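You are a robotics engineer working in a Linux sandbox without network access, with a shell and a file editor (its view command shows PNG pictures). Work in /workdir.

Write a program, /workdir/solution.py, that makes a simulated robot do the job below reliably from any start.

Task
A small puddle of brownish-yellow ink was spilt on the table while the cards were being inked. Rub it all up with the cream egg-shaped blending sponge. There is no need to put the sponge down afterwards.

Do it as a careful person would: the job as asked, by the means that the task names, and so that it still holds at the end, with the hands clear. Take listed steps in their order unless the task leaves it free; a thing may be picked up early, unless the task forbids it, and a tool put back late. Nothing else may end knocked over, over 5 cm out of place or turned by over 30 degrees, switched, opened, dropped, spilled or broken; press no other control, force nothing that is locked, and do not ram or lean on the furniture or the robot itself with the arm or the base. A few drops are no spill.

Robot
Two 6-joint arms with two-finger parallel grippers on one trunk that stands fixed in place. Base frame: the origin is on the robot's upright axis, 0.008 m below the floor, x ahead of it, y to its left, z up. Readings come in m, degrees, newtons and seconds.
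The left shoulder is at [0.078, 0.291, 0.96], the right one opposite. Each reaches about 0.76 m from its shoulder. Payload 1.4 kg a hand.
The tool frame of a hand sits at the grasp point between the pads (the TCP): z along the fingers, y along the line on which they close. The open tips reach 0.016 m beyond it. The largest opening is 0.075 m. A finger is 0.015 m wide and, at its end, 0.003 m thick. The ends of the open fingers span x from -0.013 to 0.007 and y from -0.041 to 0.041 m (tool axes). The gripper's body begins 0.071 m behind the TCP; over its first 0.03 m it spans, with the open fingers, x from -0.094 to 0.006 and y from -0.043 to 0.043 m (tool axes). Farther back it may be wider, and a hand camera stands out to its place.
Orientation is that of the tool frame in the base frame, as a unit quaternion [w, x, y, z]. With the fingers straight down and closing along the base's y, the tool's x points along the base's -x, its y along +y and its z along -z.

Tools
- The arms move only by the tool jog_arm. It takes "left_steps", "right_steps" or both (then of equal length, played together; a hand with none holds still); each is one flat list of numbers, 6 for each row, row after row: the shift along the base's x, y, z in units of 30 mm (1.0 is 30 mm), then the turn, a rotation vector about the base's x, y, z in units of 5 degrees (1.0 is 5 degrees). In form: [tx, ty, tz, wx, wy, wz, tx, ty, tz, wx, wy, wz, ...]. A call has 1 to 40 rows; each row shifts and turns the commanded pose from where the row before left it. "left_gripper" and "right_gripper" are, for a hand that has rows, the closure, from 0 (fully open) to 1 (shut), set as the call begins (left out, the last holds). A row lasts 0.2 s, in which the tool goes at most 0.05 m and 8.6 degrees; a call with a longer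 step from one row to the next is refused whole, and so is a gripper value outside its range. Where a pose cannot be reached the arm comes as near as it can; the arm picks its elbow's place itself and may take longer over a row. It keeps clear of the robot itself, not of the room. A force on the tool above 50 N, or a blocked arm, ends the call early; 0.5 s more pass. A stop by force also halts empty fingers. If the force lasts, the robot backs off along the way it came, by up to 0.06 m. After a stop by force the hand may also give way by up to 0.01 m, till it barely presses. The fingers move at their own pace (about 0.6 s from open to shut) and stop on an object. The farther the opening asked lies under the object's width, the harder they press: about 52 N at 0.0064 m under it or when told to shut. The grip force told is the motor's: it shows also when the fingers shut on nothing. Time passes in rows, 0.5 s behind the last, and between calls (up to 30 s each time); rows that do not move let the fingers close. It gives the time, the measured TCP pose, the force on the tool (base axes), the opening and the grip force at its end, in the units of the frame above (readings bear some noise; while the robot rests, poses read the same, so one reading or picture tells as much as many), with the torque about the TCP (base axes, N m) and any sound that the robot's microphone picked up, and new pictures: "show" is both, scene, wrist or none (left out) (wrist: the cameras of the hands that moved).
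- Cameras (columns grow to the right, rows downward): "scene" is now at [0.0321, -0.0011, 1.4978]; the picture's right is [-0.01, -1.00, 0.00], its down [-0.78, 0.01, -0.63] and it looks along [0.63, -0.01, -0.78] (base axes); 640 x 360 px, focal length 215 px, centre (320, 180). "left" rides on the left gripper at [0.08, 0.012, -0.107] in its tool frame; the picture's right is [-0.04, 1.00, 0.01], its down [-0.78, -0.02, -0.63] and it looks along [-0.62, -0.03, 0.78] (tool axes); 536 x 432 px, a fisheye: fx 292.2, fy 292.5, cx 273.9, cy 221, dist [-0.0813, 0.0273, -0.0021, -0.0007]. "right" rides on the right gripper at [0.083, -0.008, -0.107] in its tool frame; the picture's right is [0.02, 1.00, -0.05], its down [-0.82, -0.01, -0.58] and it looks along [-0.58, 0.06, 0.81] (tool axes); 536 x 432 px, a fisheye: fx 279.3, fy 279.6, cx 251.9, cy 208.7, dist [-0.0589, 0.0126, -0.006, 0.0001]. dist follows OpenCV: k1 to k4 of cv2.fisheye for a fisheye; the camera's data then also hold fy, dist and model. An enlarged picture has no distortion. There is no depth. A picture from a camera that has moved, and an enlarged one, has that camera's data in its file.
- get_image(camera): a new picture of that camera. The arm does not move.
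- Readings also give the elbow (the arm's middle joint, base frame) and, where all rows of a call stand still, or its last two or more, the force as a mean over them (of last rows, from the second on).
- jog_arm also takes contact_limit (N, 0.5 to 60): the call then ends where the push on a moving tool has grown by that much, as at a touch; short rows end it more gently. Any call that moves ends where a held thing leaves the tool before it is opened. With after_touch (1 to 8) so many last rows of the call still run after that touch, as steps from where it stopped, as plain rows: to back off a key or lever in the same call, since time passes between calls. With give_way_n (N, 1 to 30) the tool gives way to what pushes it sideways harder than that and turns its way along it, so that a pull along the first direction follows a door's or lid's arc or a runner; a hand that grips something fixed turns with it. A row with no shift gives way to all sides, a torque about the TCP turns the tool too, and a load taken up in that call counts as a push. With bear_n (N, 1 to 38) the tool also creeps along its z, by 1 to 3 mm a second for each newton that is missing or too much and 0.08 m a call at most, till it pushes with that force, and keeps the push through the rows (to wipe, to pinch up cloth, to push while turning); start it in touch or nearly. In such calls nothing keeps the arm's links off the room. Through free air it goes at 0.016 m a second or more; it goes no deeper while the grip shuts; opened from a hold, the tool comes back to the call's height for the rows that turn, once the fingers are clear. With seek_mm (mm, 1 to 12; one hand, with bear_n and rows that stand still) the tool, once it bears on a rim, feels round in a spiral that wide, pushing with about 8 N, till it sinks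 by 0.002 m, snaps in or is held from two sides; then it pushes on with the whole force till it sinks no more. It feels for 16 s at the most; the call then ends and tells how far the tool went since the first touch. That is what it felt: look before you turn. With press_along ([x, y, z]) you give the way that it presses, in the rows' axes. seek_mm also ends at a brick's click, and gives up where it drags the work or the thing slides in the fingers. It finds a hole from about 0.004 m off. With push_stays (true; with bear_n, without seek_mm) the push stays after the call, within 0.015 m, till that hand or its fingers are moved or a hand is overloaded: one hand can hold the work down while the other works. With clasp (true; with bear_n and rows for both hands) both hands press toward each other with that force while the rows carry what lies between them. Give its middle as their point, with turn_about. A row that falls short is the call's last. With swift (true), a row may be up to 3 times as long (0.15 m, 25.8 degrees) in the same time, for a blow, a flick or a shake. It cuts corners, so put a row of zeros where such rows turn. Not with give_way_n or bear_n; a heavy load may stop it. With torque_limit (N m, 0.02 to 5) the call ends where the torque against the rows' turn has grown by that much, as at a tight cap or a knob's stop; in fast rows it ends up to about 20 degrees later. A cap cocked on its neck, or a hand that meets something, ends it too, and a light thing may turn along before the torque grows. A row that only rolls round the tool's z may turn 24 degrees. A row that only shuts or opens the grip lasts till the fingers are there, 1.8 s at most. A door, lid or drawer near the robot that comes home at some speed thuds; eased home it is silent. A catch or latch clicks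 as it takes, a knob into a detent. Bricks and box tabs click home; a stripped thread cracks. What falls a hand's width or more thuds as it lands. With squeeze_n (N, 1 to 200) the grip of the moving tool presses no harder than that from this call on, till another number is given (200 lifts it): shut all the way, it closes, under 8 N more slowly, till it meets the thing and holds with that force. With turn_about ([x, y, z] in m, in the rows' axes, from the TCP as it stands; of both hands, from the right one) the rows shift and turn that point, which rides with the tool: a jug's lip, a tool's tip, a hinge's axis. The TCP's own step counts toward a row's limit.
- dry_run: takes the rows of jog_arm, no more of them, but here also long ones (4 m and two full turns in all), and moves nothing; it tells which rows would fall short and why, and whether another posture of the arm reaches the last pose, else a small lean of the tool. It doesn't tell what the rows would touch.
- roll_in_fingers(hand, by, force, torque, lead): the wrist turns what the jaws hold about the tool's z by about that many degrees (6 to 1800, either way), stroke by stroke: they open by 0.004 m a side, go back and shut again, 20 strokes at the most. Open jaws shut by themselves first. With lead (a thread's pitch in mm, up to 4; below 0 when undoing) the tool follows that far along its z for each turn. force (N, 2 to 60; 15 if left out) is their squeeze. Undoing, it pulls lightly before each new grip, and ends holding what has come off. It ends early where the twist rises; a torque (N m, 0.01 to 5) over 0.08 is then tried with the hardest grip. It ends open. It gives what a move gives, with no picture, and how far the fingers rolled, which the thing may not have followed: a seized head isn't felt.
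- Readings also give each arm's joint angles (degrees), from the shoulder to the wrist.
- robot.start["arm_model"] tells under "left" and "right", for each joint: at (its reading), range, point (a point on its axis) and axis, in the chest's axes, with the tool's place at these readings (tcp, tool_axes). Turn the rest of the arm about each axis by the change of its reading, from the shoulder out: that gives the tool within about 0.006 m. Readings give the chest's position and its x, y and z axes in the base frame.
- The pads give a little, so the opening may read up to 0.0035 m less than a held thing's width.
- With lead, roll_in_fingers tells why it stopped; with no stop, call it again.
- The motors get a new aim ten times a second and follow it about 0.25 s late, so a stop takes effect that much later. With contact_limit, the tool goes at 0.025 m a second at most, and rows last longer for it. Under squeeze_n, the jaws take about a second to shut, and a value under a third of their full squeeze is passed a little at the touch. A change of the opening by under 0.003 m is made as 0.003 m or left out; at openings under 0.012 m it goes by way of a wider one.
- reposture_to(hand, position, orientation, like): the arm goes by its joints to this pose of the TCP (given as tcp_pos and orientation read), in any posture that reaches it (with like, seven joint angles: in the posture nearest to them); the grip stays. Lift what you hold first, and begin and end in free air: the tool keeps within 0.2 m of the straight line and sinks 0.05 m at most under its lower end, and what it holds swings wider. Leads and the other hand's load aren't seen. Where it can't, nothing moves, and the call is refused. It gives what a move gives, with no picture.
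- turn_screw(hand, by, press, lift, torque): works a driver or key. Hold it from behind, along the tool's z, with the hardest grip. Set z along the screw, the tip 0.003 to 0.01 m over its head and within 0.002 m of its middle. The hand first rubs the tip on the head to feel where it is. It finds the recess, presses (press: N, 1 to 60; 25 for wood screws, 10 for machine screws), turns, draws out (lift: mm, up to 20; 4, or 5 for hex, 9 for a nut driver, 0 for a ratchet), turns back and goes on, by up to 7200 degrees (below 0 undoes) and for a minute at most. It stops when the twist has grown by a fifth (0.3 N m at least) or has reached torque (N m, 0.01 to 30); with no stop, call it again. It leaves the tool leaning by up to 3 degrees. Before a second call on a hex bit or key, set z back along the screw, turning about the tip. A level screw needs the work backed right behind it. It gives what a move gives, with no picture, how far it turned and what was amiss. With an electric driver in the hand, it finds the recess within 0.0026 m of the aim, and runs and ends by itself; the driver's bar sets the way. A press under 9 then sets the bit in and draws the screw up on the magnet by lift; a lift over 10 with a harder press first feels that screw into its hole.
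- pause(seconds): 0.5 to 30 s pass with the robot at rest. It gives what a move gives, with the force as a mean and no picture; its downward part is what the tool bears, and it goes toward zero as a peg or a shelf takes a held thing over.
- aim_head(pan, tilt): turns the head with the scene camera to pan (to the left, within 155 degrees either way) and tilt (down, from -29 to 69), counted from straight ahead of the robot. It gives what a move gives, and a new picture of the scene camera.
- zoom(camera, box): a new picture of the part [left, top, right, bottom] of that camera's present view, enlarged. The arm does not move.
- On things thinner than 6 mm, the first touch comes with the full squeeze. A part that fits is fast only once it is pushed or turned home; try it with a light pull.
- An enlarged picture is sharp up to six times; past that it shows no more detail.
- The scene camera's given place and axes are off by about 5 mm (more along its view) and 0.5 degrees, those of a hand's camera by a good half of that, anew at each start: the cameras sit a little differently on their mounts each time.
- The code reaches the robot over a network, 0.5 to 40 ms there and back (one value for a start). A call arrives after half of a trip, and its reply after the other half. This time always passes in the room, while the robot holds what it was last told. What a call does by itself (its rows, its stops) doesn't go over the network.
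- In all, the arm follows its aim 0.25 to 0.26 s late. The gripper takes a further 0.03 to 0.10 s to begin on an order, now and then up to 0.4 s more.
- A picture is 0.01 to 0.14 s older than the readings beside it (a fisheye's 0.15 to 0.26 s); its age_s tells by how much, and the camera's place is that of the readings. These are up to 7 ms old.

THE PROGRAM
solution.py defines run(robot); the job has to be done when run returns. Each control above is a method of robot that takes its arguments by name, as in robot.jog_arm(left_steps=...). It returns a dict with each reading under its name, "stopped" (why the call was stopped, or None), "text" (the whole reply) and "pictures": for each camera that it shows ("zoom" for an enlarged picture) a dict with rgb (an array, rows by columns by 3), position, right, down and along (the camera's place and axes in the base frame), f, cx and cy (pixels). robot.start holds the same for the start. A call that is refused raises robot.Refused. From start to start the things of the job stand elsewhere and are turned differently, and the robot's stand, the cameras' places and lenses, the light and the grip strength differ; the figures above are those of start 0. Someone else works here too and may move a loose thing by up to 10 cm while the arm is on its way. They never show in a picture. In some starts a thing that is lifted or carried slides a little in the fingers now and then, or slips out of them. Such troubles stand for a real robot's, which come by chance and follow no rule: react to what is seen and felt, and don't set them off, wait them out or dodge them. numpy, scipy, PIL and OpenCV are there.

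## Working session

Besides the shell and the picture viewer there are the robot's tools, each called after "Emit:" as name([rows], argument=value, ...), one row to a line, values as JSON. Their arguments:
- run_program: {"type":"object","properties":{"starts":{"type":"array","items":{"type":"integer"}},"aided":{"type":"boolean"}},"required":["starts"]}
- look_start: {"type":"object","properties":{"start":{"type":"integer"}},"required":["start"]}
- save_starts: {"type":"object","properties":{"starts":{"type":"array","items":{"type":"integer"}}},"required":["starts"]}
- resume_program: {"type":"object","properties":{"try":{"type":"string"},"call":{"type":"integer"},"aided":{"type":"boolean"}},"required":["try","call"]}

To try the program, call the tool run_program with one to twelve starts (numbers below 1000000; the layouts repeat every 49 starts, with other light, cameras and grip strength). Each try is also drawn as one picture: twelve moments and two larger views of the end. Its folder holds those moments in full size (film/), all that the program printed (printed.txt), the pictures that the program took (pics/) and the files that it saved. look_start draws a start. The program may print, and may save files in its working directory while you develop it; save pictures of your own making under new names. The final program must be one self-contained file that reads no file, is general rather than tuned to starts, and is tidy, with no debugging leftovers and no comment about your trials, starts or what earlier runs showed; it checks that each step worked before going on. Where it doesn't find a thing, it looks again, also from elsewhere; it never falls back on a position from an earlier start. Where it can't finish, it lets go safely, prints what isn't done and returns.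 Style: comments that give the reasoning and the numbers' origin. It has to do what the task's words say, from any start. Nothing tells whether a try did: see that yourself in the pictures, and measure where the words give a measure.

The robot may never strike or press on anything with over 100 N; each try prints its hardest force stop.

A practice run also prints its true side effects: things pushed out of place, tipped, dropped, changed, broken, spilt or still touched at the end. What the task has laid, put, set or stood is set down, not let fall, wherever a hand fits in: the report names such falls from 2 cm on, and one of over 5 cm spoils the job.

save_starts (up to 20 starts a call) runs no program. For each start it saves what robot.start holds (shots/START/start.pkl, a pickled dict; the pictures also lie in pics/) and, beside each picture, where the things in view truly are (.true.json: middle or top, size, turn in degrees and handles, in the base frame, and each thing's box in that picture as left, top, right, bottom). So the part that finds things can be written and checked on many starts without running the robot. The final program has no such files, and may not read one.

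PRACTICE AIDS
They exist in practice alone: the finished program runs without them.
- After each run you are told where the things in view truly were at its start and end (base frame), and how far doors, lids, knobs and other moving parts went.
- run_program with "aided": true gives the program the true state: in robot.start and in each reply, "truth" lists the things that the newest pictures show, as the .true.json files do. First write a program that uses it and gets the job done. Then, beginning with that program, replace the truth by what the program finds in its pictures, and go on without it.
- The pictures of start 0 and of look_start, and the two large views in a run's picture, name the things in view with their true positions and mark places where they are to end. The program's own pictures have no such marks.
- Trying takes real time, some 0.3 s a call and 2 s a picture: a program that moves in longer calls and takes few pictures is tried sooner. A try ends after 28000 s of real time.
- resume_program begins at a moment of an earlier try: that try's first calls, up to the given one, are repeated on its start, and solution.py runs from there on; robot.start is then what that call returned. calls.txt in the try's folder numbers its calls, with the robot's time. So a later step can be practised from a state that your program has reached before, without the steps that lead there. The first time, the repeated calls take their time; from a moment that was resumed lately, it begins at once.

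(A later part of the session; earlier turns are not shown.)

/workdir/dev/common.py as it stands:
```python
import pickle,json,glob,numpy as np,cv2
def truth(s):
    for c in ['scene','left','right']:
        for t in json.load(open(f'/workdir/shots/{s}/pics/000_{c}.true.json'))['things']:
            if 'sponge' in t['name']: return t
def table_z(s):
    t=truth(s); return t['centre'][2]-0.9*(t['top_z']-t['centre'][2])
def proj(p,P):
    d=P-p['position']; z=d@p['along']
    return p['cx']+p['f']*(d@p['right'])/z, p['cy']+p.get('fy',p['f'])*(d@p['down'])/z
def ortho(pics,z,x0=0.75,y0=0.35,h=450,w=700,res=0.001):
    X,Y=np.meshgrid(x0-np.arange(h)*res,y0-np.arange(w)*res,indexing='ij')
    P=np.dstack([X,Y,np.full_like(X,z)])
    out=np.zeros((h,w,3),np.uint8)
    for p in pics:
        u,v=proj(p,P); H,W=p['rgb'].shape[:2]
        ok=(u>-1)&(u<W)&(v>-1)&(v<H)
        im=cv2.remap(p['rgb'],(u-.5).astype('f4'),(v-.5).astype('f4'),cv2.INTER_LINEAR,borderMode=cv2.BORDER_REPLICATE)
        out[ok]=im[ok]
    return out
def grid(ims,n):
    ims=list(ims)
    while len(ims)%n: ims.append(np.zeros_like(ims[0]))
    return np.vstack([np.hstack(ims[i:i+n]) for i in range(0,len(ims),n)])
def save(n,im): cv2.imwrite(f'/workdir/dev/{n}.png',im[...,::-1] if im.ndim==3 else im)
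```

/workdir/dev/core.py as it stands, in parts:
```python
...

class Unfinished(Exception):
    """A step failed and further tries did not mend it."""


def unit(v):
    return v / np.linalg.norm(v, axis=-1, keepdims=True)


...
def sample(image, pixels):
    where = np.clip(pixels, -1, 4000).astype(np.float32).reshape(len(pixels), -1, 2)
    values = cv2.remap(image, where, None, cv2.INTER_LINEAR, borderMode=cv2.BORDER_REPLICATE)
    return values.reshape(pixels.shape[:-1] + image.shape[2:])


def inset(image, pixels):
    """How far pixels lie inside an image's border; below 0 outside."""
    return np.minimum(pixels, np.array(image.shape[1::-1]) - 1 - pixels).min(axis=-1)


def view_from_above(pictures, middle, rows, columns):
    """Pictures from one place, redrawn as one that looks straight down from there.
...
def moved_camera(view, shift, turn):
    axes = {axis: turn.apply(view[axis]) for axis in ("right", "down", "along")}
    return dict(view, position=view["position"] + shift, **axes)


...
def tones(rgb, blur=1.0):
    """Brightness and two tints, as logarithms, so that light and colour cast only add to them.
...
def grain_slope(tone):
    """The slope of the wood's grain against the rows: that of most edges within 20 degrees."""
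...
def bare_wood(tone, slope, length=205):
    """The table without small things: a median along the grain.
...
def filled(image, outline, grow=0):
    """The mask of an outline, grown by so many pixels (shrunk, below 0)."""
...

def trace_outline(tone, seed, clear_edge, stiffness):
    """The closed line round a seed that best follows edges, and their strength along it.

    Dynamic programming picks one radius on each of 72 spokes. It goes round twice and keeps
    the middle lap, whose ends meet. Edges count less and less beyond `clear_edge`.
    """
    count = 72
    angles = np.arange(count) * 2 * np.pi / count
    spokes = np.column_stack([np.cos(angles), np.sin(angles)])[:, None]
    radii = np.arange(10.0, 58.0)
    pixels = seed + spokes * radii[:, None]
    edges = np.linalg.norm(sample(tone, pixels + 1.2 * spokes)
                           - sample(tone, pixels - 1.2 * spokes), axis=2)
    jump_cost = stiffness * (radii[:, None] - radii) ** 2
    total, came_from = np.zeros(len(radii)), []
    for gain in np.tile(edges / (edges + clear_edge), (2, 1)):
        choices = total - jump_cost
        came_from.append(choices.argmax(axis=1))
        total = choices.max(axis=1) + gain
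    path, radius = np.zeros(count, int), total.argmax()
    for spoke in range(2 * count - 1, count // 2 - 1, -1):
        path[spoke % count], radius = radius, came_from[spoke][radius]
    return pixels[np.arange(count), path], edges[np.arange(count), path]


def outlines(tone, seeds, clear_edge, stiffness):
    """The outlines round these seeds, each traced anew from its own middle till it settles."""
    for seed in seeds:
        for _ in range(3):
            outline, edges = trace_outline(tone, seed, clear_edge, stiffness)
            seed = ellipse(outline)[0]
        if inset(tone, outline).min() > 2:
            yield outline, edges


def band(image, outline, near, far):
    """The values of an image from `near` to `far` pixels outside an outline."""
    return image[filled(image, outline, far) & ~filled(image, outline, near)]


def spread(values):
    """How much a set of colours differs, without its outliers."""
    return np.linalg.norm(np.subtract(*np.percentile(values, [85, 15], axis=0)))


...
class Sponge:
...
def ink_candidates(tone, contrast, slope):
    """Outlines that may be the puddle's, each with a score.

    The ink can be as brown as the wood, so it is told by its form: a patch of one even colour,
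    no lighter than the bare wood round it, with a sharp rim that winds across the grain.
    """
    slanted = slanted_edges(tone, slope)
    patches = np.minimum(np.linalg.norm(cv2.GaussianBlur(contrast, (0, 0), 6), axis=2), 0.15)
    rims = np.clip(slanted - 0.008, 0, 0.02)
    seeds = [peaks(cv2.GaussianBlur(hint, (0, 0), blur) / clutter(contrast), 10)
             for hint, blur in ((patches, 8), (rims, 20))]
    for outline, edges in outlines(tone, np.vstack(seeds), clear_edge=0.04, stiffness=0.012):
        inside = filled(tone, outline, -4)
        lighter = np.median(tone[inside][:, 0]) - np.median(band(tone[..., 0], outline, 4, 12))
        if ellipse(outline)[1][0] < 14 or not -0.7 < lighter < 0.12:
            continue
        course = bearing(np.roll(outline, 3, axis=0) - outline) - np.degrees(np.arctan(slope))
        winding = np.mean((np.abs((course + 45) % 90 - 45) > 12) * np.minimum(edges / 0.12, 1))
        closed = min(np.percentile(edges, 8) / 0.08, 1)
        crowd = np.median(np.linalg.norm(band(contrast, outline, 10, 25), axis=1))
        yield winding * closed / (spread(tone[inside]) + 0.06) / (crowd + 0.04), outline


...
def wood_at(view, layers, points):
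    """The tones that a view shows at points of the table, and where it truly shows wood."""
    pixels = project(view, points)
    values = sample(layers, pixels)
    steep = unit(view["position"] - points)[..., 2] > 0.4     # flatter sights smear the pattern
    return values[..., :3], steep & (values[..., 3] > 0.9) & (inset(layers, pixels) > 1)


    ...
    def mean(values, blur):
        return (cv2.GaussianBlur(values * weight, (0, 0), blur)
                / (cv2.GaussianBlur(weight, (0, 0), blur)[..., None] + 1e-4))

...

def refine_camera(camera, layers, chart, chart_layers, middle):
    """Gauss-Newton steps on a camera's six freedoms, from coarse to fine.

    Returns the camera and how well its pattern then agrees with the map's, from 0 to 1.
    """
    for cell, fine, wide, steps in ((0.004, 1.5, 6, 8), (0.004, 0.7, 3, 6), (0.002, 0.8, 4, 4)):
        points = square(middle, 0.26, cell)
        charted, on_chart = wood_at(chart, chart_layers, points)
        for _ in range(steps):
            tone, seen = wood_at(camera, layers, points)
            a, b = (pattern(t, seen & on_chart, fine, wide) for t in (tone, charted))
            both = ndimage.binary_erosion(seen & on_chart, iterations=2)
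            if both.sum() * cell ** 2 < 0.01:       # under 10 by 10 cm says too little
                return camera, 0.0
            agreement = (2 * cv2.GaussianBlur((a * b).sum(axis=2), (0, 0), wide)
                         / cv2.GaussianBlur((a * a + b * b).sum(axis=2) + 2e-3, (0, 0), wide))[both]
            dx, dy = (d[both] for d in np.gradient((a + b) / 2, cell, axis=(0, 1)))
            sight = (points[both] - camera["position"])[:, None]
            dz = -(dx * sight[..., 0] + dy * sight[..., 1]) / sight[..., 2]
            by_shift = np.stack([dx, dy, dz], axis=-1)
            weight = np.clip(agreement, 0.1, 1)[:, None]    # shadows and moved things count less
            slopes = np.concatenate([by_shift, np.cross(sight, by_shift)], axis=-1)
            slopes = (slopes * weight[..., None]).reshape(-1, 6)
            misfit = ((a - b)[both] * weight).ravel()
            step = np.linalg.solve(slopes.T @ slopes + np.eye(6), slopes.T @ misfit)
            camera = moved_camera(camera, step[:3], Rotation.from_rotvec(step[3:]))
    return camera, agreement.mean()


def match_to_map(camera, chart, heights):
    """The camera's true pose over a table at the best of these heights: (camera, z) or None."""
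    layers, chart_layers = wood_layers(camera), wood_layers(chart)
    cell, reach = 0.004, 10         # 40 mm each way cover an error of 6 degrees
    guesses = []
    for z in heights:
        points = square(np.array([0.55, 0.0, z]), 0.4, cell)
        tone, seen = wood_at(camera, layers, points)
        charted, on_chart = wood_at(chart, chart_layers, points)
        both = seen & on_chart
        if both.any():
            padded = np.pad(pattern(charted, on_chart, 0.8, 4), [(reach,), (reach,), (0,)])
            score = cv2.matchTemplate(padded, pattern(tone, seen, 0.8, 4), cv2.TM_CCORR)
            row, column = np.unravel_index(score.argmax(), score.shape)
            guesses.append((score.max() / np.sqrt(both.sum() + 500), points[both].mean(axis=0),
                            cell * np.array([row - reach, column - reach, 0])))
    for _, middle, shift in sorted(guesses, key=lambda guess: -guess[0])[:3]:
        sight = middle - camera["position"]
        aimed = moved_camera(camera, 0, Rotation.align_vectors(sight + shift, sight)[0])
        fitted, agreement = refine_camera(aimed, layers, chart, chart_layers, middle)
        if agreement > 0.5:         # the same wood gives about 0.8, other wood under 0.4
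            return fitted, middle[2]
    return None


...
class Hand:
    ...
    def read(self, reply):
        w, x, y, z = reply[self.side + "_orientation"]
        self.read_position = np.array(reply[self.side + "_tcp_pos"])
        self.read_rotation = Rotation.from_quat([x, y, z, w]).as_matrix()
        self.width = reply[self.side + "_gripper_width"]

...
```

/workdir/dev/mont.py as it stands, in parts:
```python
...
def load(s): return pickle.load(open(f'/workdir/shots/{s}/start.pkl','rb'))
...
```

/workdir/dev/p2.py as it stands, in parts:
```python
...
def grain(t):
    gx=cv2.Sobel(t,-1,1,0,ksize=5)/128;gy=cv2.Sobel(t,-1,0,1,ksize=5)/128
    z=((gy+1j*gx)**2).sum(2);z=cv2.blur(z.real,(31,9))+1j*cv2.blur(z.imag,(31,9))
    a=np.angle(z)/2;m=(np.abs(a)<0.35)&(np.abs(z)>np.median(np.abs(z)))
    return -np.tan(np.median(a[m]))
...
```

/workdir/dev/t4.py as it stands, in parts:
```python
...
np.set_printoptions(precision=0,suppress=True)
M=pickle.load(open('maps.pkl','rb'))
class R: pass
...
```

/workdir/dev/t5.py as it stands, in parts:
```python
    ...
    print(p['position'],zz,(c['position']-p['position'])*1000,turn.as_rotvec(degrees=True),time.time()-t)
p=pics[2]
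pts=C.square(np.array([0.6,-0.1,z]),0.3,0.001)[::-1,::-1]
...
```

View /workdir/dev/a.png

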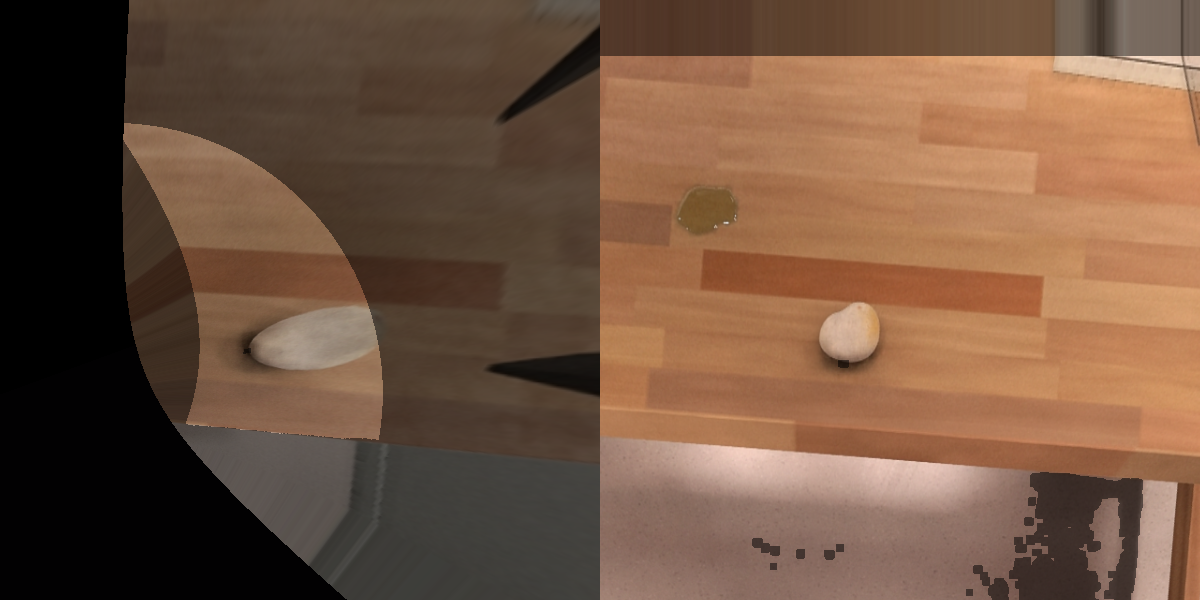

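```bash
cd /workdir/dev; python - <<'E'
s=open('core.py').read()
s=s.replace('''    steep = unit(view["position"] - points)[..., 2] > 0.4     # flatter sights smear the pattern
    return values[..., :3], steep & (values[..., 3] > 0.9) & (inset(layers, pixels) > 1)
''','''    sight = view["position"] - points
    sharp = (sight ** 2).sum(axis=-1) < 0.007 * view["f"] * sight[..., 2]     # under 7 mm a pixel
    return values[..., :3], sharp & (values[..., 3] > 0.9) & (inset(layers, pixels) > 1)
''')
s=s.replace('''def refine_camera(camera, layers, chart, chart_layers, middle):
    """Gauss-Newton steps on a camera's six freedoms, from coarse to fine.

    Returns the camera and how well its pattern then agrees with the map's, from 0 to 1.
    """
''','''def refine_camera(camera, turn, layers, chart, chart_layers, middle):
    """Gauss-Newton steps on a camera's six freedoms, from a first turn on and coarse to fine.

    Returns the camera and how well its pattern then agrees with the map's, from 0 to 1.
    """
    # Where the wood leaves a freedom open, a weak spring keeps the camera near the readings,
    # which are good to some 10 mm and 0.05 rad.
    spring = SPRING / np.repeat([0.01, 0.05], 3) ** 2
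    camera, moved = moved_camera(camera, 0, turn), np.concatenate([np.zeros(3), turn.as_rotvec()])
''')
s=s.replace('''            step = np.linalg.solve(slopes.T @ slopes + np.eye(6), slopes.T @ misfit)
''','''            step = np.linalg.solve(slopes.T @ slopes + np.diag(spring),
                                   slopes.T @ misfit - spring * moved)
            moved = moved + step
''')
s=s.replace('''        aimed = moved_camera(camera, 0, Rotation.align_vectors(sight + shift, sight)[0])
        fitted, agreement = refine_camera(aimed, layers, chart, chart_layers, middle)
''','''        turn = Rotation.align_vectors(sight + shift, sight)[0]
        fitted, agreement = refine_camera(camera, turn, layers, chart, chart_layers, middle)
''')
s=s.replace("class Unfinished","SPRING=5\nclass Unfinished")
open('core.py','w').write(s)
E
cat > t6.py <<'E'
from common import *
import core as C,sys,time
from scipy.spatial.transform import Rotation
np.set_printoptions(precision=0,suppress=True,linewidth=200)
for d in sorted(glob.glob('../runs/00[68]_*')):
    s=int(d.split('start')[1]);z=table_z(s)
    try:L=pickle.load(open(f'{d}/log.pkl','rb'))
    except Exception as e: print(d,e);continue
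    tiles=[r['pictures']['zoom'] for n,k,r in L if n=='zoom'][:4]
    chart=C.view_from_above(tiles,np.array([0.56,-0.02,0.875]),680,880)
    pics=[list(r['pictures'].values())[0] for n,k,r in L if n=='get_image' and k['camera']!='scene']
    for p in pics[:6 if s<2 else 3]:
      out=[]
      for C.SPRING in (0.1,5,30):
        Q=[];rc=C.refine_camera
        def f(*a): r=rc(*a);Q.append(r[1]);return r
        C.refine_camera=f
        m=C.match_to_map(p,chart,z+np.array([-0.01,0,0.01]));C.refine_camera=rc
        if m is None: out.append('None %.2f'%max(Q));continue
        c,zz=m;axes=("right","down","along")
        turn=Rotation.align_vectors([c[a] for a in axes],[p[a] for a in axes])[0]
        h=chart['position'];pos=h+(c['position']-h)*(h[2]-z)/(h[2]-zz)
        out.append('%.2f %s %s'%(Q[-1],(pos-p['position'])*1000,turn.as_rotvec(degrees=True)*10))
      print(s,' | '.join(out))
E
python t6.py
```

```text
../runs/006_start12 [Errno 2] No such file or directory: '../runs/006_start12/log.pkl'
../runs/006_start15 [Errno 2] No such file or directory: '../runs/006_start15/log.pkl'
../runs/006_start16 [Errno 2] No such file or directory: '../runs/006_start16/log.pkl'
../runs/006_start18 [Errno 2] No such file or directory: '../runs/006_start18/log.pkl'
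../runs/006_start21 [Errno 2] No such file or directory: '../runs/006_start21/log.pkl'
../runs/006_start23 [Errno 2] No such file or directory: '../runs/006_start23/log.pkl'
../runs/006_start25 [Errno 2] No such file or directory: '../runs/006_start25/log.pkl'
../runs/006_start28 [Errno 2] No such file or directory: '../runs/006_start28/log.pkl'
../runs/006_start31 [Errno 2] No such file or directory: '../runs/006_start31/log.pkl'
../runs/006_start32 [Errno 2] No such file or directory: '../runs/006_start32/log.pkl'
../runs/006_start33 [Errno 2] No such file or directory: '../runs/006_start33/log.pkl'
../runs/006_start37 [Errno 2] No such file or directory: '../runs/006_start37/log.pkl'
0 0.68 [-1.  6.  7.] [15. 20. 13.] | 0.68 [-1.  6.  7.] [14. 20. 13.] | 0.68 [-1.  7.  7.] [14. 20. 13.]
0 0.60 [-4. -4. 11.] [-13.  13. -10.] | 0.60 [-4. -4. 10.] [-13.  13. -10.] | 0.60 [-4. -4. 10.] [-13.  12. -10.]
0 0.79 [4. 6. 8.] [29.  9.  9.] | 0.79 [4. 6. 8.] [29.  9.  9.] | 0.79 [4. 6. 8.] [29.  9.  9.]
0 0.81 [4. 6. 7.] [30. 10. 10.] | 0.81 [4. 6. 7.] [30. 10. 10.] | 0.81 [4. 6. 7.] [30. 10. 10.]
0 0.73 [1. 3. 7.] [20. 20.  4.] | 0.73 [1. 3. 7.] [20. 20.  4.] | 0.73 [1. 3. 7.] [20. 20.  4.]
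0 0.67 [3. 9. 7.] [27. 12. 14.] | 0.67 [3. 9. 7.] [27. 12. 14.] | 0.67 [3. 9. 7.] [27. 11. 14.]
1 0.78 [6. 8. 4.] [ 16.  19. -11.] | 0.78 [6. 8. 4.] [ 16.  19. -11.] | 0.78 [6. 8. 4.] [ 15.  19. -11.]
1 0.63 [-9.  5. -3.] [ 18. -10. -12.] | 0.63 [-9.  6. -3.] [ 18. -10. -12.] | 0.63 [-9.  6. -3.] [ 18. -10. -12.]
1 0.58 [-9.  9. -4.] [ 16. -11. -10.] | 0.58 [-9.  9. -4.] [ 16. -11. -10.] | 0.58 [-9.  9. -4.] [ 16. -11. -10.]
1 0.57 [-9.  9. -4.] [ 16. -13. -13.] | 0.57 [-9.  9. -4.] [ 16. -13. -13.] | 0.57 [-9.  8. -4.] [ 16. -13. -13.]
1 0.51 [-9.  7. -5.] [ 17.  -4. -13.] | 0.51 [-9.  6. -5.] [ 17.  -4. -12.] | 0.50 [-9.  6. -4.] [ 18.  -3. -12.]
1 0.60 [-9.  7. -5.] [ 17.   2. -11.] | 0.60 [-9.  6. -5.] [ 17.   2. -11.] | 0.60 [-9.  6. -5.] [ 17.   2. -10.]
21 0.66 [ 2. -1. -4.] [8. 6. 3.] | 0.66 [ 2. -1. -4.] [8. 6. 3.] | 0.66 [ 2. -0. -4.] [8. 6. 3.]
21 0.63 [ 0.  9. -1.] [  7. -22.  -6.] | 0.63 [ 0.  9. -1.] [  7. -22.  -6.] | 0.63 [ 0.  9. -1.] [  6. -22.  -6.]
21 0.71 [ 3.  4. -5.] [18.  5.  5.] | 0.71 [ 3.  4. -5.] [18.  5.  5.] | 0.71 [ 3.  4. -6.] [18.  5.  5.]
```

```bash
cd /workdir/dev; sed -i 's/^p=pics\[2\]/p=pics[int(sys.argv[3])]/' t5.py; python -c "
from common import *
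print(table_z(1))"; python t5.py 008_start1 $(python -c "
from common import *
print(table_z(1))") 4; grep -v bear ../runs/008_start1/dbg.txt | grep -v taken | cut -c1-200 | head -30
```

```text
0.9412999999999999
[0.415 0.29  1.161] 0.951300000000151 [-1.36   2.382  9.602] [ 1.551  1.875 -1.142] 0.3035740852355957
[ 0.408 -0.295  1.165] 0.931300000000161 [-2.037  0.299 -8.809] [ 1.841 -1.013 -1.162] 0.3083992004394531
[ 0.399 -0.264  1.123] 0.9313000000001608 [ -2.585   3.975 -10.776] [ 1.624 -1.072 -0.996] 0.3109593391418457
[ 0.407 -0.267  1.085] 0.9413000000001833 [-9.157  8.551 -4.169] [ 1.557 -1.288 -1.319] 0.2968485355377197
[ 0.355 -0.112  1.087] 0.9313000000001438 [ -3.542   4.429 -12.02 ] [ 1.735 -0.35  -1.23 ] 0.30349183082580566
#7 5.2 sponge [ 0.507 -0.196  0.899] h-128 r0.0242 sl1.35 rg0.029 truth [0.457, -0.184, 0.962]
#8 5.2 puddle [0.606 0.1   0.875]
#10 10.2 look ok q0.79 z 0.9462 shift [-3.  7.  3.] turn [ 1.6  1.9 -1.1] | left place [0.456 0.204 1.065] h 118.7 tip 100.1 lean 17 roll -60 span 0.477 w 0.0749
#12 15.0 look ok q0.64 z 0.9400 shift [-4.  7.  0.] turn [ 1.8 -1.  -1.2] | right place [ 0.45  -0.195  1.063] h 123.4 tip 102.6 lean 20 roll 60 span 0.472 w 0.0749
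#12 15.0 choose_hands ['right', 'left', 6.8, 0.1, 1.6, 5.5]
#15 21.2 look ok q0.61 z 0.9380 shift [-4.  8. -3.] turn [ 1.7 -1.  -1. ] | right place [ 0.463 -0.173  1.022] h 83.5 tip 70.5 lean 15 roll 36 span 0.493 w 0.0749
#15 21.2 spot_sponge [ 0.457 -0.178  0.96 ] h-142 r0.0221 sl1.19 rg0.028 truth [0.457, -0.184, 0.962]
#20 27.0 look ok q0.60 z 0.9373 shift [-3.  8. -4.] turn [ 1.6 -1.3 -1.3] | right place [ 0.458 -0.179  0.971] h 33.9 tip 25.3 lean 8 roll 36 span 0.486 w 0.0749
#20 27.0 spot_sponge [ 0.457 -0.179  0.959] h-144 r0.0220 sl1.15 rg0.028 truth [0.457, -0.184, 0.962]
#24 35.2 set_fingers right place [ 0.457 -0.179  0.96 ] h 23.0 tip 14.7 lean 8 roll 36 span 0.481 w 0.0101
#26 37.0 pick_up True right place [ 0.459 -0.178  0.978] h 40.9 tip 32.0 lean 10 roll 36 span 0.483 w 0.0098
#28 41.4 look ok q0.54 z 0.9373 shift [-4.  8. -5.] turn [ 1.8 -0.6 -1.3] | right place [ 0.379 -0.003  0.981] h 43.3 tip 33.9 lean 13 roll 31 span 0.489 w 0.0098
#32 46.9 set_fingers right place [0.38  0.    0.957] h 19.6 tip 8.8 lean 12 roll 30 span 0.481 w 0.0749
#34 48.7 look ok q0.58 z 0.9371 shift [-5.  8. -6.] turn [ 1.7  0.1 -1.1] | right place [ 0.378 -0.001  1.012] h 75.3 tip 62.7 lean 16 roll 30 span 0.494 w 0.0749
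#34 48.7 spot_sponge [0.383 0.003 0.959] h-111 r0.0219 sl1.16 rg0.030 truth [0.382, -0.001, 0.962]
#34 48.7 choose_hands ['left', 'left', 0.2, 0.2, 1.6, 5.5]
#38 61.1 look ok q0.64 z 0.9390 shift [ 6. 12. -5.] turn [ 2.6  0.6 -1.2] | left place [0.391 0.004 1.016] h 76.7 tip 62.2 lean 13 roll -64 span 0.493 w 0.0749
#38 61.1 spot_sponge [0.384 0.008 0.961] h-110 r0.0218 sl1.34 rg0.032 truth [0.382, -0.001, 0.962]
#44 67.4 look ok q0.63 z 0.9402 shift [ 4. 11. -4.] turn [ 2.2  0.7 -1.4] | left place [0.383 0.007 0.972] h 32.1 tip 22.7 lean 9 roll -65 span 0.487 w 0.0749
#44 67.4 spot_sponge [0.383 0.009 0.962] h-110 r0.0215 sl1.33 rg0.030 truth [0.382, -0.001, 0.962]
#47 74.3 set_fingers left place [0.384 0.01  0.957] h 16.9 tip 8.6 lean 7 roll -65 span 0.488 w 0.0109
#49 76.3 pick_up True left place [0.384 0.01  0.975] h 35.1 tip 26.2 lean 9 roll -65 span 0.484 w 0.0109
#51 80.2 look ok q0.81 z 0.9402 shift [-1. 12. -4.] turn [ 2.1  1.6 -1.4] | left place [0.535 0.088 0.987] h 46.8 tip 35.7 lean 29 roll 3 span 0.489 w 0.0109
#61 117.3 look ok q0.74 z 0.9402 shift [-2.  8. -4.] turn [ 1.5  1.  -1.4] | left place [0.558 0.112 0.954] h 13.9 tip 1.6 lean 39 roll -1 span 0.441 w 0.0105
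#60 117.3 rub True left place [0.558 0.116 0.953] h 13.1 tip 0.9 lean 38 roll -1 span 0.441 w 0.0105 truth [0.557, 0.104, 0.962]
#67 125.2 inspect (0, (True,))
#69 128.7 look ok q0.76 z 0.9402 shift [ 0. 14. -5.] turn [ 2.   1.7 -1.2] | left place [0.548 0.094 0.969] h 28.5 tip 17.5 lean 29 roll 3 span 0.490 w 0.0105
#79 165.6 look FAIL q0.00 z 0.9402 shift [ 0. 14. -5.] turn [ 2.   1.7 -1.2] | left place [0.557 0.113 0.953] h 12.4 tip 0.1 lean 39 roll -1 span 0.437 w 0.0105
#78 165.6 rub True left place [0.557 0.113 0.953] h 12.4 tip 0.1 lean 39 roll -1 span 0.437 w 0.0105 truth [0.555, 0.099, 0.962]
#84 172.4 inspect (0, (True,))
```

View /workdir/dev/a.png

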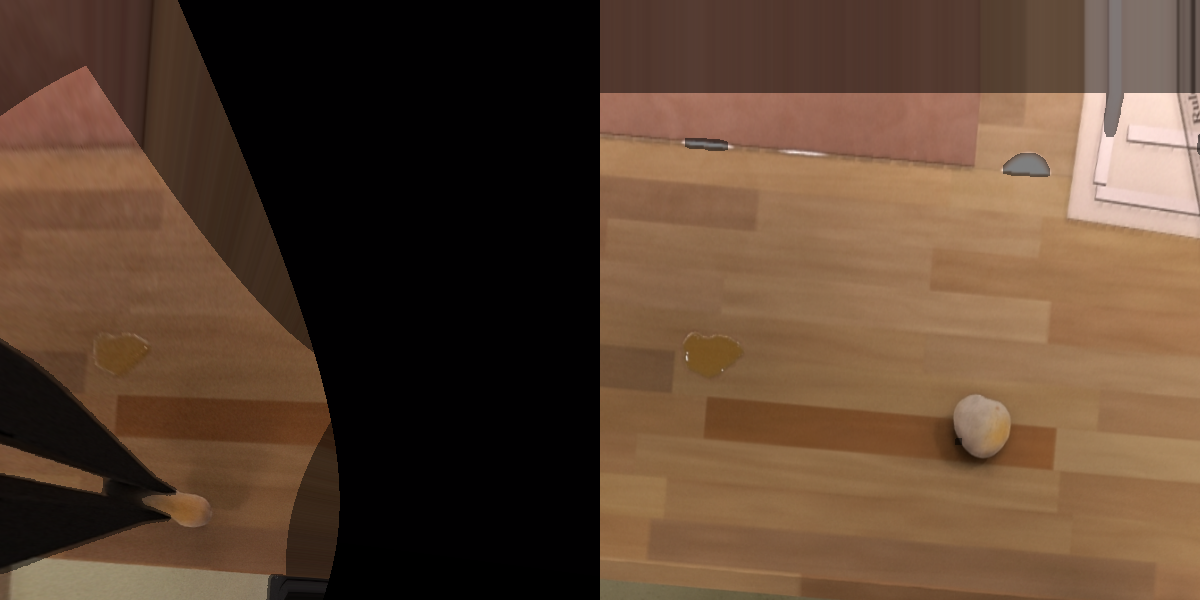

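```bash
cd /workdir/dev; cat > t6.py <<'E'
from common import *
import sys,time,types
src=open('core.py').read().replace("    return camera, agreement.mean()","        QQ.append(agreement.mean())\n    return camera, agreement.mean()")
C=types.ModuleType('C');exec(src,C.__dict__)
from scipy.spatial.transform import Rotation
np.set_printoptions(precision=2,suppress=True,linewidth=200)
C.SPRING=30
for d in sorted(glob.glob('../runs/008_*')):
    s=int(d.split('start')[1]);z=table_z(s)
    L=pickle.load(open(f'{d}/log.pkl','rb'))
    tiles=[r['pictures']['zoom'] for n,k,r in L if n=='zoom'][:4]
    chart=C.view_from_above(tiles,np.array([0.56,-0.02,0.875]),680,880)
    pics=[list(r['pictures'].values())[0] for n,k,r in L if n=='get_image' and k['camera']!='scene']
    for p in pics[:12 if s==1 else 4]:
      out=[]
      for sh in ([0,0,0],[0,0.1,0],[0.08,0,0],[0,0,0.07]):
        C.QQ=[]
        m=C.match_to_map(dict(p,position=p['position']+sh),chart,z+np.array([0]))
        out.append(str(np.array(C.QQ)))
      print(s,' | '.join(out))
E
python t6.py
```

```text
0 [0.86 0.8  0.68] | [0.64 0.45 0.37] | [0.08 0.08 0.05] | [0.63 0.78 0.68]
0 [0.85 0.73 0.6 ] | [0.34 0.24 0.18] | [0.07 0.13 0.09] | [0.44 0.24 0.17]
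0 [0.88 0.86 0.79] | [0.38 0.23 0.17] | [0.11 0.16 0.1 ] | [0.14 0.13 0.09]
0 [0.87 0.88 0.81] | [0.43 0.33 0.25] | [0.11 0.18 0.15] | [0.16 0.16 0.11]
1 [0.89 0.85 0.78] | [0.66 0.51 0.42] | [0.23 0.12 0.08] | [0.71 0.66 0.6 ]
1 [0.78 0.73 0.64] | [0.57 0.39 0.27] | [0.14 0.1  0.09] | [0.63 0.55 0.44]
1 [0.73 0.66 0.59] | [0.47 0.37 0.29] | [0.12 0.12 0.08] | [0.19 0.16 0.11]
1 [0.61 0.6  0.57] | [0.43 0.36 0.29] | [0.18 0.19 0.16] | [0.22 0.16 0.11]
1 [0.71 0.6  0.51] | [0.55 0.45 0.34] | [0.17 0.16 0.14] | [0.14 0.04 0.05]
1 [0.78 0.69 0.6 ] | [0.56 0.39 0.29] | [0.2  0.14 0.09] | [0.2  0.04 0.03]
1 [0.71 0.68 0.64] | [0.39 0.21 0.13] | [0.13 0.11 0.11] | [0.2  0.19 0.13]
1 [0.7  0.7  0.65] | [0.38 0.2  0.15] | [0.26 0.16 0.12] | [0.11 0.11 0.1 ]
1 [0.87 0.84 0.77] | [0.63 0.51 0.4 ] | [0.2  0.14 0.1 ] | [0.05 0.1  0.07]
1 [0.67 0.61 0.55] | [0.45 0.31 0.24] | [0.21 0.17 0.1 ] | [0.15 0.07 0.02]
1 [0.81 0.8  0.73] | [0.57 0.44 0.35] | [0.15 0.14 0.1 ] | [0.13 0.1  0.08]
1 [0.66 0.6  0.54] | [0.45 0.31 0.23] | [0.25 0.19 0.11] | [0.15 0.07 0.02]
21 [0.81 0.77 0.66] | [0.52 0.46 0.37] | [0.08 0.08 0.08] | [0.65 0.58 0.51]
21 [0.76 0.7  0.64] | [0.57 0.46 0.37] | [0.11 0.09 0.08] | [0.63 0.48 0.39]
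21 [0.87 0.79 0.7 ] | [0.5  0.34 0.25] | [0.31 0.23 0.18] | [0.08 0.09 0.09]
21 [0.88 0.79 0.7 ] | [0.49 0.33 0.24] | [0.31 0.24 0.19] | [0.07 0.11 0.09]
```

```bash
cd /workdir; cat > solution.py <<'E'
import numpy as np
def run(robot):
    def j(rows,**k):
        r=robot.jog_arm(left_steps=list(np.ravel(rows).astype(float)),**k);print(r['clock'],r['left_tcp_pos'],r['left_wrist_force'],r['left_gripper_width']);return r
    Z=[0]*6
    print(robot.start['left_tcp_pos'])
    for d in (-1,1):
        print('move',d)
        j([[0,0,d*0.25,0,0,0]]*3+[Z])
        for n in (1,3,8,20): j([Z]*n)
    print('move');j([[0,0,-0.25,0,0,0]]*3+[Z])
    r=robot.pause(seconds=5);print(r['clock'],r['left_tcp_pos'])
    j([Z]*6,left_gripper=1.0,squeeze_n=30)
    j([Z]*6,left_gripper=0.0,squeeze_n=30)
E
sed -n 14,24p runs/008_start0/calls.txt | cut -c1-150
```

```text
14 22.0 s get_image
15 26.2 s jog_arm
16 29.6 s jog_arm
17 29.6 s get_image
18 31.1 s jog_arm
19 32.2 s jog_arm
20 34.1 s jog_arm
21 34.1 s get_image
22 35.5 s jog_arm
23 36.5 s jog_arm
24 37.4 s jog_arm
```

Emit:
resume_program(try="008_start0", call=17)

```text
start 0: the program ran to its end; ended at 63 s after 14 calls; force stops 0; side effects: the hand isn't clear of sponge; picture: runs/009_start0/film.png
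truly, at the start (base frame, m): egg-shaped blending sponge middle [0.42, 0.012, 0.849]
truly, at the end (base frame, m): egg-shaped blending sponge middle [0.418, 0.011, 0.849]; hello stamp middle [0.546, -0.461, 0.843], turned -118.0 degrees; small square card middle [0.789, 0.018, 0.833], turned -115.0 degrees; blue thread bobbin middle [0.788, -0.094, 0.834], turned -128.0 degrees; brown craft sheet middle [0.815, 0.099, 0.832], turned -90.0 degrees; brown powdered gift tag middle [0.569, -0.548, 0.831], turned -88.0 degrees; pink thread bobbin middle [0.812, -0.099, 0.834], turned -75.0 degrees; foam-taped card layer middle [0.717, -0.278, 0.833], turned -93.0 degrees; grey thread bobbin middle [0.832, -0.088, 0.834], turned -122.0 degrees; clear piercing ruler middle [0.718, -0.287, 0.835], turned -164.0 degrees; thanks stamp middle [0.613, -0.508, 0.843], turned -26.0 degrees; white twine middle [0.807, -0.173, 0.833]; grey powdered gift tag middle [0.585, -0.632, 0.831], turned -72.0 degrees
[0.4249, 0.0083, 0.9164]
move -1
30.9 [0.4251, 0.0089, 0.8862] [4.5, -3.1, 0.1] 0.075
31.6 [0.4251, 0.0089, 0.8862] [4.5, -4.3, 1.1] 0.075
32.7 [0.4251, 0.0089, 0.8862] [4.4, -4.5, 0.2] 0.075
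34.8 [0.4251, 0.0089, 0.8862] [4.7, -3.5, 2.1] 0.075
39.4 [0.4251, 0.0089, 0.8862] [5.2, -4.1, 0.9] 0.075
move 1
40.7 [0.4256, 0.0082, 0.914] [-2.9, 3.7, -0.9] 0.075
41.4 [0.4256, 0.0082, 0.914] [-3.4, 4.6, -1.9] 0.075
42.5 [0.4256, 0.0082, 0.914] [-3.2, 3.0, -1.1] 0.075
44.6 [0.4256, 0.0082, 0.914] [-3.2, 4.0, -1.3] 0.075
49.1 [0.4256, 0.0082, 0.914] [-4.5, 3.4, -1.6] 0.075
move
50.4 [0.4246, 0.009, 0.8842] [4.8, -4.4, 1.1] 0.075
55.9 [0.4246, 0.009, 0.8842]
60.6 [0.4243, 0.0086, 0.8853] [3.7, -4.4, 0.1] 0.0
62.8 [0.4246, 0.0082, 0.8853] [4.0, -4.4, 0.7] 0.0745
```

```bash
cd /workdir/dev; cat > lg.py <<'E'
import pickle,sys,numpy as np
np.set_printoptions(precision=1,suppress=True,linewidth=200)
L=pickle.load(open(f'../runs/{sys.argv[1]}/log.pkl','rb'));a,b=int(sys.argv[2]),int(sys.argv[3])
last={}
for i,(n,k,r) in enumerate(L,1):
    if n!='jog_arm':continue
    s='left' if 'left_steps' in k else 'right';R=np.reshape(k[s+'_steps'],(-1,6));p=np.array(r[s+'_tcp_pos'])*1000
    if a<=i<=b: print(i,r['clock'],s,len(R),'cmd',R.sum(0)[:3]*30,'got',p-last.get(s,p),'z %.1f'%p[2],'F',r[s+'_wrist_force'],r[s+'_gripper_width'],'bear' if 'bear_n' in k else '')
    last[s]=p
E
python lg.py 008_start0 15 36; python lg.py 008_start1 15 26;python lg.py 008_start1 38 54
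```

```text
15 26.2 right 17 cmd [-201.7 -236.6   -7.2] got [-195.7 -236.7   -8.6] z 1060.2 F [3.3, 0.0, 1.4] 0.075 
16 29.6 left 14 cmd [ -30.  -195.8 -156.4] got [ -27.8 -195.3 -152.3] z 916.8 F [2.7, -1.4, 1.5] 0.075 
18 31.1 left 3 cmd [-9.  -2.4 -0.1] got [ -8.9  -1.4 -11. ] z 905.8 F [5.9, -6.2, 0.3] 0.075 
19 32.2 left 3 cmd [-0.1 -1.  10.9] got [-0.2 -0.4  9.3] z 915.1 F [0.0, 1.3, -1.9] 0.075 
20 34.1 left 7 cmd [  0.1  -0.6 -47.4] got [  0.   -0.9 -44.5] z 870.6 F [5.4, -4.5, 0.4] 0.075 
22 35.5 left 3 cmd [  0.3   0.6 -14.1] got [ 1.2 -1.  -6.4] z 864.2 F [1.6, -2.9, 1.5] 0.075 
23 36.5 left 2 cmd [-0.9  1.6 -7.7] got [-1.3  1.1 -5.8] z 858.4 F [-0.3, 0.3, 0.8] 0.075 
24 37.4 left 2 cmd [ 0.4  0.5 -1.9] got [ 0.5  0.1 -0.2] z 858.2 F [-1.0, -0.2, 1.7] 0.075 
25 41.9 left 6 cmd [0. 0. 0.] got [-0.5  0.7 -6.4] z 851.8 F [3.0, -2.6, 1.5] 0.0081 
26 43.0 left 3 cmd [-0.  -0.  20.7] got [-2.5  2.4 13.2] z 865.0 F [-1.2, 1.0, -2.2] 0.0081 
27 43.9 left 2 cmd [ 2.5 -2.4  7.5] got [ 4.2 -4.1 11.2] z 876.2 F [5.9, -4.7, -0.2] 0.0081 
28 44.8 left 2 cmd [-1.7  1.7 -3.7] got [-1.4  1.8 -4. ] z 872.2 F [3.3, -2.9, -0.3] 0.0081 
29 47.9 left 13 cmd [ 66.6 112.7  -0.3] got [ 65.  111.8  -1.6] z 870.6 F [7.0, -3.1, -0.8] 0.0081 
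31 49.4 left 3 cmd [ 7.2  5.1 -9.9] got [ 7.3  2.8 -4.5] z 866.1 F [1.5, -1.0, 0.9] 0.0081 
32 50.3 left 2 cmd [-0.1  2.3 -5.4] got [ 0.8  1.5 -2.6] z 863.5 F [-1.0, 0.4, 1.0] 0.0081 
33 52.4 left 8 cmd [0. 0. 0.] got [  2.1  -0.8 -12. ] z 851.5 F [-0.5, 0.4, 2.0] 0.0081 bear
34 59.5 left 33 cmd [58.5 40.1  0. ] got [49.  27.  -2.1] z 849.4 F [-2.1, -2.1, 6.6] 0.0082 bear
35 64.4 left 22 cmd [ -51.9 -107.7    0. ] got [-27.8 -69.5   0. ] z 849.4 F [-3.5, 5.4, 3.5] 0.0081 bear
36 69.3 left 22 cmd [ 36.2 113.9   0. ] got [20.7 67.   0.5] z 849.9 F [-7.1, -1.8, 3.6] 0.0081 bear
16 22.5 right 2 cmd [-5.  -5.8 -0. ] got [-2.7 -4.1 -7.6] z 1024.6 F [2.2, 1.2, 1.0] 0.0749 
17 23.8 right 3 cmd [-2.3 -1.7  7.6] got [-2.6 -1.7  7.2] z 1031.8 F [-5.3, -1.8, -2.8] 0.0749 
18 25.9 right 8 cmd [  1.4   0.3 -48.6] got [ -0.9  -1.2 -39.2] z 992.6 F [0.1, 1.4, 1.7] 0.0749 
19 27.0 right 3 cmd [ 2.3  1.5 -9.4] got [ 1.6  1.1 -9. ] z 983.6 F [-1.6, -0.2, 1.8] 0.0749 
21 28.4 right 3 cmd [ -0.8   0.  -12. ] got [ -1.2  -0.1 -16.7] z 966.9 F [-4.2, -1.2, -1.8] 0.0749 
22 29.4 right 2 cmd [0.4 0.1 4.7] got [ 1.9  0.6 -0.2] z 966.7 F [3.7, 0.9, -0.4] 0.0749 
23 30.3 right 2 cmd [-1.5 -0.5  4.9] got [-1.4 -0.6  3.7] z 970.4 F [5.9, 2.1, 0.2] 0.0749 
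24 35.2 right 6 cmd [0. 0. 0.] got [-0.1  0.3  2.3] z 972.7 F [3.6, 1.9, 2.6] 0.0101 
25 36.1 right 2 cmd [-0.3 -0.1 14.8] got [-1.  -0.5 10. ] z 982.7 F [0.6, 0.8, -0.7] 0.0098 
26 37.0 right 2 cmd [0.7 0.4 4.8] got [2.  1.1 7.7] z 990.4 F [5.3, 0.9, 1.5] 0.0098 
39 62.5 left 3 cmd [-6.7  4.5 -0.1] got [-7.9  3.  -7.3] z 1021.2 F [3.6, -4.5, 1.1] 0.0749 
40 63.4 left 2 cmd [1.2 1.5 7.2] got [0.  3.2 7.4] z 1028.6 F [1.4, -3.2, 1.5] 0.0749 
41 65.3 left 7 cmd [  1.8  -2.3 -42.8] got [  1.3  -1.3 -31.2] z 997.4 F [0.6, 0.5, 1.5] 0.0749 
42 66.5 left 3 cmd [  0.5  -1.  -11.6] got [  0.6  -1.7 -15.7] z 981.7 F [-4.5, 4.0, -2.7] 0.0749 
43 67.4 left 2 cmd [-0.1  0.7  4.1] got [0.  0.1 2.6] z 984.3 F [-4.4, 3.2, -3.0] 0.0749 
45 68.8 left 3 cmd [  0.8   1.6 -10.6] got [ 1.1  1.5 -7.1] z 977.2 F [-3.0, 2.9, -0.8] 0.0749 
46 69.8 left 2 cmd [-0.3  0.1 -3.5] got [-0.4  0.4 -4.9] z 972.3 F [-4.0, 4.6, -2.1] 0.0749 
47 74.3 left 6 cmd [0. 0. 0.] got [ 0.4  0.6 -3.1] z 969.2 F [-1.1, 0.7, -0.8] 0.0109 
48 75.4 left 3 cmd [-0.4  0.4 20.4] got [-0.5  0.8 16.2] z 985.4 F [4.9, -4.2, 3.2] 0.0109 
49 76.3 left 2 cmd [ 0.1 -0.4  4.2] got [ 0.5 -0.5  1.9] z 987.3 F [7.6, -7.8, 3.5] 0.0109 
50 80.2 left 17 cmd [153.7  78.2   0.2] got [149.   76.2  10.3] z 997.6 F [-5.0, 3.2, -1.6] 0.0109 
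52 81.8 left 4 cmd [ 10.2   1.9 -21.4] got [ 13.7   2.9 -19. ] z 978.6 F [-1.2, -0.7, 1.5] 0.0109 
53 84.0 left 8 cmd [0. 0. 0.] got [  3.5  -1.2 -13.3] z 965.3 F [5.1, -3.7, 4.8] 0.0109 bear
54 90.3 left 29 cmd [41.6 37.9  0. ] got [21.4  6.3 -2.9] z 962.4 F [-12.3, -2.7, 4.2] 0.0105 bear
```

```bash
cd /workdir/dev; python - <<'E'
s=open('core.py').read()
s=s.replace("SPRING=5\n","").replace("spring = SPRING /","spring = 30 /")
s=s.replace("if agreement > 0.5:         # the same wood gives about 0.8, other wood under 0.4","if agreement > 0.43:        # the same wood gives 0.5 to 0.8, other wood 0.1 to 0.4")
open('core.py','w').write(s)
E
cat > t7.py <<'E'
from common import *
import core as C,time,sys
np.set_printoptions(precision=2,suppress=True)
M=pickle.load(open('maps.pkl','rb'))
for d in sorted(glob.glob('../runs/008_*')):
    L=pickle.load(open(f'{d}/log.pkl','rb'))
    M[d[-10:]]=C.view_from_above([r['pictures']['zoom'] for n,k,r in L if n=='zoom'][:4],np.array([0.56,-0.02,0.875]),680,880)
ims=[]
for s,m in M.items():
    tone=C.tones(m['rgb']);slope=C.grain_slope(tone);con=tone-C.bare_wood(tone,slope)
    cand=sorted(C.ink_candidates(tone,con,slope),key=lambda x:-x[0]);o=cand[0][1]
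    sec=[x for x in cand if np.linalg.norm(x[1].mean(0)-o.mean(0))>20]
    print(s,round(cand[0][0]),[round(x[0]) for x in sec[:2]])
    if cand[0][0]<60 or (sec and sec[0][0]>25):
      for sc,o in [cand[0]]+sec[:1]:
        im=m['rgb'].astype('u1').copy();cv2.polylines(im,[o.round().astype('i4')],True,(0,0,255),1)
        c=o.mean(0);im=cv2.getRectSubPix(im,(200,140),tuple(c));cv2.putText(im,'%s %.0f'%(s,sc),(2,14),0,.5,(255,255,255));ims.append(im)
save('a',grid(ims,6))
E
python t7.py
```

```text
0 27 [15, 6]
1 93 [4, 4]
2 76 [17, 6]
3 63 [10, 10]
4 88 [9, 6]
5 70 [8, 7]
6 87 [8]
7 62 [22, 19]
8 107 [3, 2]
9 64 [11, 5]
10 79 [6, 4]
11 57 [41, 7]
12 106 [2, 1]
15 112 [5, 4]
16 77 [3, 3]
18 118 [9, 5]
21 70 [25, 6]
23 102 [65, 24]
25 95 [5, 2]
28 98 [6, 5]
31 82 [16, 5]
32 93 [7, 5]
33 85 [3, 3]
37 94 [3, 2]
008_start0 63 [12, 9]
008_start1 86 [6, 5]
08_start21 61 [9, 9]
```

View /workdir/dev/a.png

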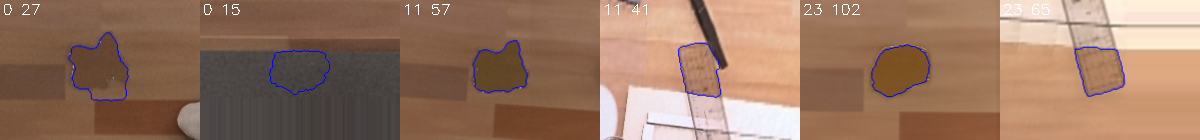

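```bash
cd /workdir/dev; cat > t8.py <<'E'
from common import *
import core as C,time,sys
np.set_printoptions(precision=2,suppress=True)
M=pickle.load(open('maps.pkl','rb'))
def f(tone,con,sc,o):
    ins=C.filled(tone,o,-4);fine=np.abs(tone-cv2.GaussianBlur(tone,(0,0),3))[...,0]
    return '%3.0f sp %.2f rough %.1f in %.2f crowd %.3f'%(sc,C.spread(C.band(tone,o,5,30)),1000*np.median(fine[ins]),C.spread(tone[ins]),np.median(np.linalg.norm(C.band(con,o,10,25),axis=1)))
for s,m in M.items():
    tone=C.tones(m['rgb']);slope=C.grain_slope(tone);con=tone-C.bare_wood(tone,slope)
    cand=sorted(C.ink_candidates(tone,con,slope),key=lambda x:-x[0]);o=cand[0][1]
    sec=[x for x in cand if np.linalg.norm(x[1].mean(0)-o.mean(0))>20]
    print('%2d'%s,f(tone,con,*cand[0]),'|',f(tone,con,*sec[0]) if sec[0][0]>9 else '')
E
python t8.py
```

```text
 0  27 sp 0.59 rough 9.0 in 0.22 crowd 0.034 |  15 sp 0.77 rough 10.3 in 0.10 crowd 0.035
 1  93 sp 0.12 rough 3.7 in 0.06 crowd 0.025 | 
 2  76 sp 0.15 rough 8.0 in 0.08 crowd 0.032 |  17 sp 0.80 rough 6.7 in 0.08 crowd 0.021
 3  63 sp 0.23 rough 6.7 in 0.10 crowd 0.034 |  10 sp 0.26 rough 8.0 in 0.11 crowd 0.032
 4  88 sp 0.25 rough 5.9 in 0.06 crowd 0.031 |   9 sp 0.25 rough 5.9 in 0.07 crowd 0.018
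 5  70 sp 0.27 rough 3.2 in 0.07 crowd 0.031 | 
 6  87 sp 0.23 rough 5.8 in 0.07 crowd 0.034 | 
 7  62 sp 0.27 rough 3.4 in 0.06 crowd 0.028 |  22 sp 0.19 rough 5.1 in 0.06 crowd 0.038
 8 107 sp 0.25 rough 2.6 in 0.05 crowd 0.031 | 
 9  64 sp 0.28 rough 4.8 in 0.06 crowd 0.033 |  11 sp 2.94 rough 9.7 in 0.06 crowd 0.016
10  79 sp 0.28 rough 4.8 in 0.07 crowd 0.026 | 
11  57 sp 0.28 rough 5.0 in 0.07 crowd 0.041 |  41 sp 0.77 rough 21.3 in 0.13 crowd 0.047
12 106 sp 0.21 rough 3.2 in 0.05 crowd 0.031 | 
15 112 sp 0.19 rough 3.5 in 0.04 crowd 0.027 | 
16  77 sp 0.29 rough 5.0 in 0.05 crowd 0.030 | 
18 118 sp 0.19 rough 2.9 in 0.04 crowd 0.024 | 
21  70 sp 0.19 rough 5.2 in 0.08 crowd 0.029 |  25 sp 0.81 rough 17.4 in 0.08 crowd 0.099
23 102 sp 0.21 rough 3.3 in 0.07 crowd 0.022 |  65 sp 0.60 rough 16.6 in 0.09 crowd 0.031
25  95 sp 0.21 rough 4.1 in 0.07 crowd 0.024 | 
28  98 sp 0.12 rough 3.4 in 0.06 crowd 0.019 | 
31  82 sp 0.29 rough 6.6 in 0.07 crowd 0.027 |  16 sp 0.20 rough 23.7 in 0.54 crowd 0.049
32  93 sp 0.24 rough 4.5 in 0.06 crowd 0.034 | 
33  85 sp 0.28 rough 4.4 in 0.06 crowd 0.024 | 
37  94 sp 0.21 rough 3.5 in 0.07 crowd 0.030 | 
```

```bash
cd /workdir/dev; python - <<'E'
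s=open('core.py').read()
s=s.replace('''def trace_outline(tone, seed, clear_edge, stiffness):''','''def trace_outline(tone, seed, clear_edge, stiffness, evenness=0.0):''')
s=s.replace('''    the middle lap, whose ends meet. Edges count less and less beyond `clear_edge`.
''','''    the middle lap, whose ends meet. Edges count less and less beyond `clear_edge`; each pixel
    inside that is coloured unlike the middle costs up to `evenness`.
''')
s=s.replace('''    jump_cost = stiffness''','''    colours = sample(tone, pixels - 2 * spokes)
    unlike = np.linalg.norm(colours - np.median(colours[:, 0], axis=0), axis=2)
    gains = edges / (edges + clear_edge) - np.clip(unlike - 0.08, 0, evenness).cumsum(axis=1)
    jump_cost = stiffness''')
s=s.replace("np.tile(edges / (edges + clear_edge), (2, 1))","np.tile(gains, (2, 1))")
s=s.replace("def outlines(tone, seeds, clear_edge, stiffness):","def outlines(tone, seeds, **settings):").replace("trace_outline(tone, seed, clear_edge, stiffness)\n            seed","trace_outline(tone, seed, **settings)\n            seed")
s=s.replace('''    for outline, edges in outlines(tone, np.vstack(seeds), clear_edge=0.04, stiffness=0.012):
''','''    speckle = np.abs(tone - cv2.GaussianBlur(tone, (0, 0), 3))[..., 0]
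    for outline, edges in outlines(tone, np.vstack(seeds), clear_edge=0.04, stiffness=0.012,
                                   evenness=0.05):
''')
s=s.replace('''        yield winding * closed / (spread(tone[inside]) + 0.06) / (crowd + 0.04), outline
''','''        # A clear ruler tints the wood too, but its marks are more speckled than the grain.
        marked = np.median(speckle[inside]) / (np.median(band(speckle, outline, 10, 25)) + 0.001)
        unevenness = (spread(tone[inside]) + 0.06) * max(marked, 1)
        # Staves differ by up to 0.3; more means paper or the table's edge.
        unrest = (crowd + 0.04) * max(spread(band(tone, outline, 4, 16)) / 0.4, 1)
        yield winding * closed / unevenness / unrest, outline
''')
open('core.py','w').write(s)
E
sed -i 's/    if cand\[0\]\[0\]<60.*/    if 1:/; s/\[cand\[0\]\]+sec\[:1\]/[cand[0]]/; s/(200,140)/(130,100)/; s/grid(ims,6)/grid(ims,9)/' t7.py; python t7.py | tr '\n' ';'
```

```text
0 60 [7, 7];1 93 [3];2 68 [11, 10];3 66 [10, 9];4 92 [9, 6];5 76 [8, 3];6 81 [6];7 79 [18, 2];8 110 [3, 3];9 66 [4, 3];10 76 [4, 3];11 59 [5, 4];12 105 [2, 2];15 113 [4, 2];16 76 [3, 3];18 115 [5, 3];21 82 [6, 6];23 103 [24, 4];25 99 [5, 3];28 88 [3, 2];31 73 [5, 5];32 96 [5, 5];33 79 [3, 3];37 95 [6, 3];008_start0 57 [6, 6];008_start1 78 [6, 3];08_start21 66 [9, 9];
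```

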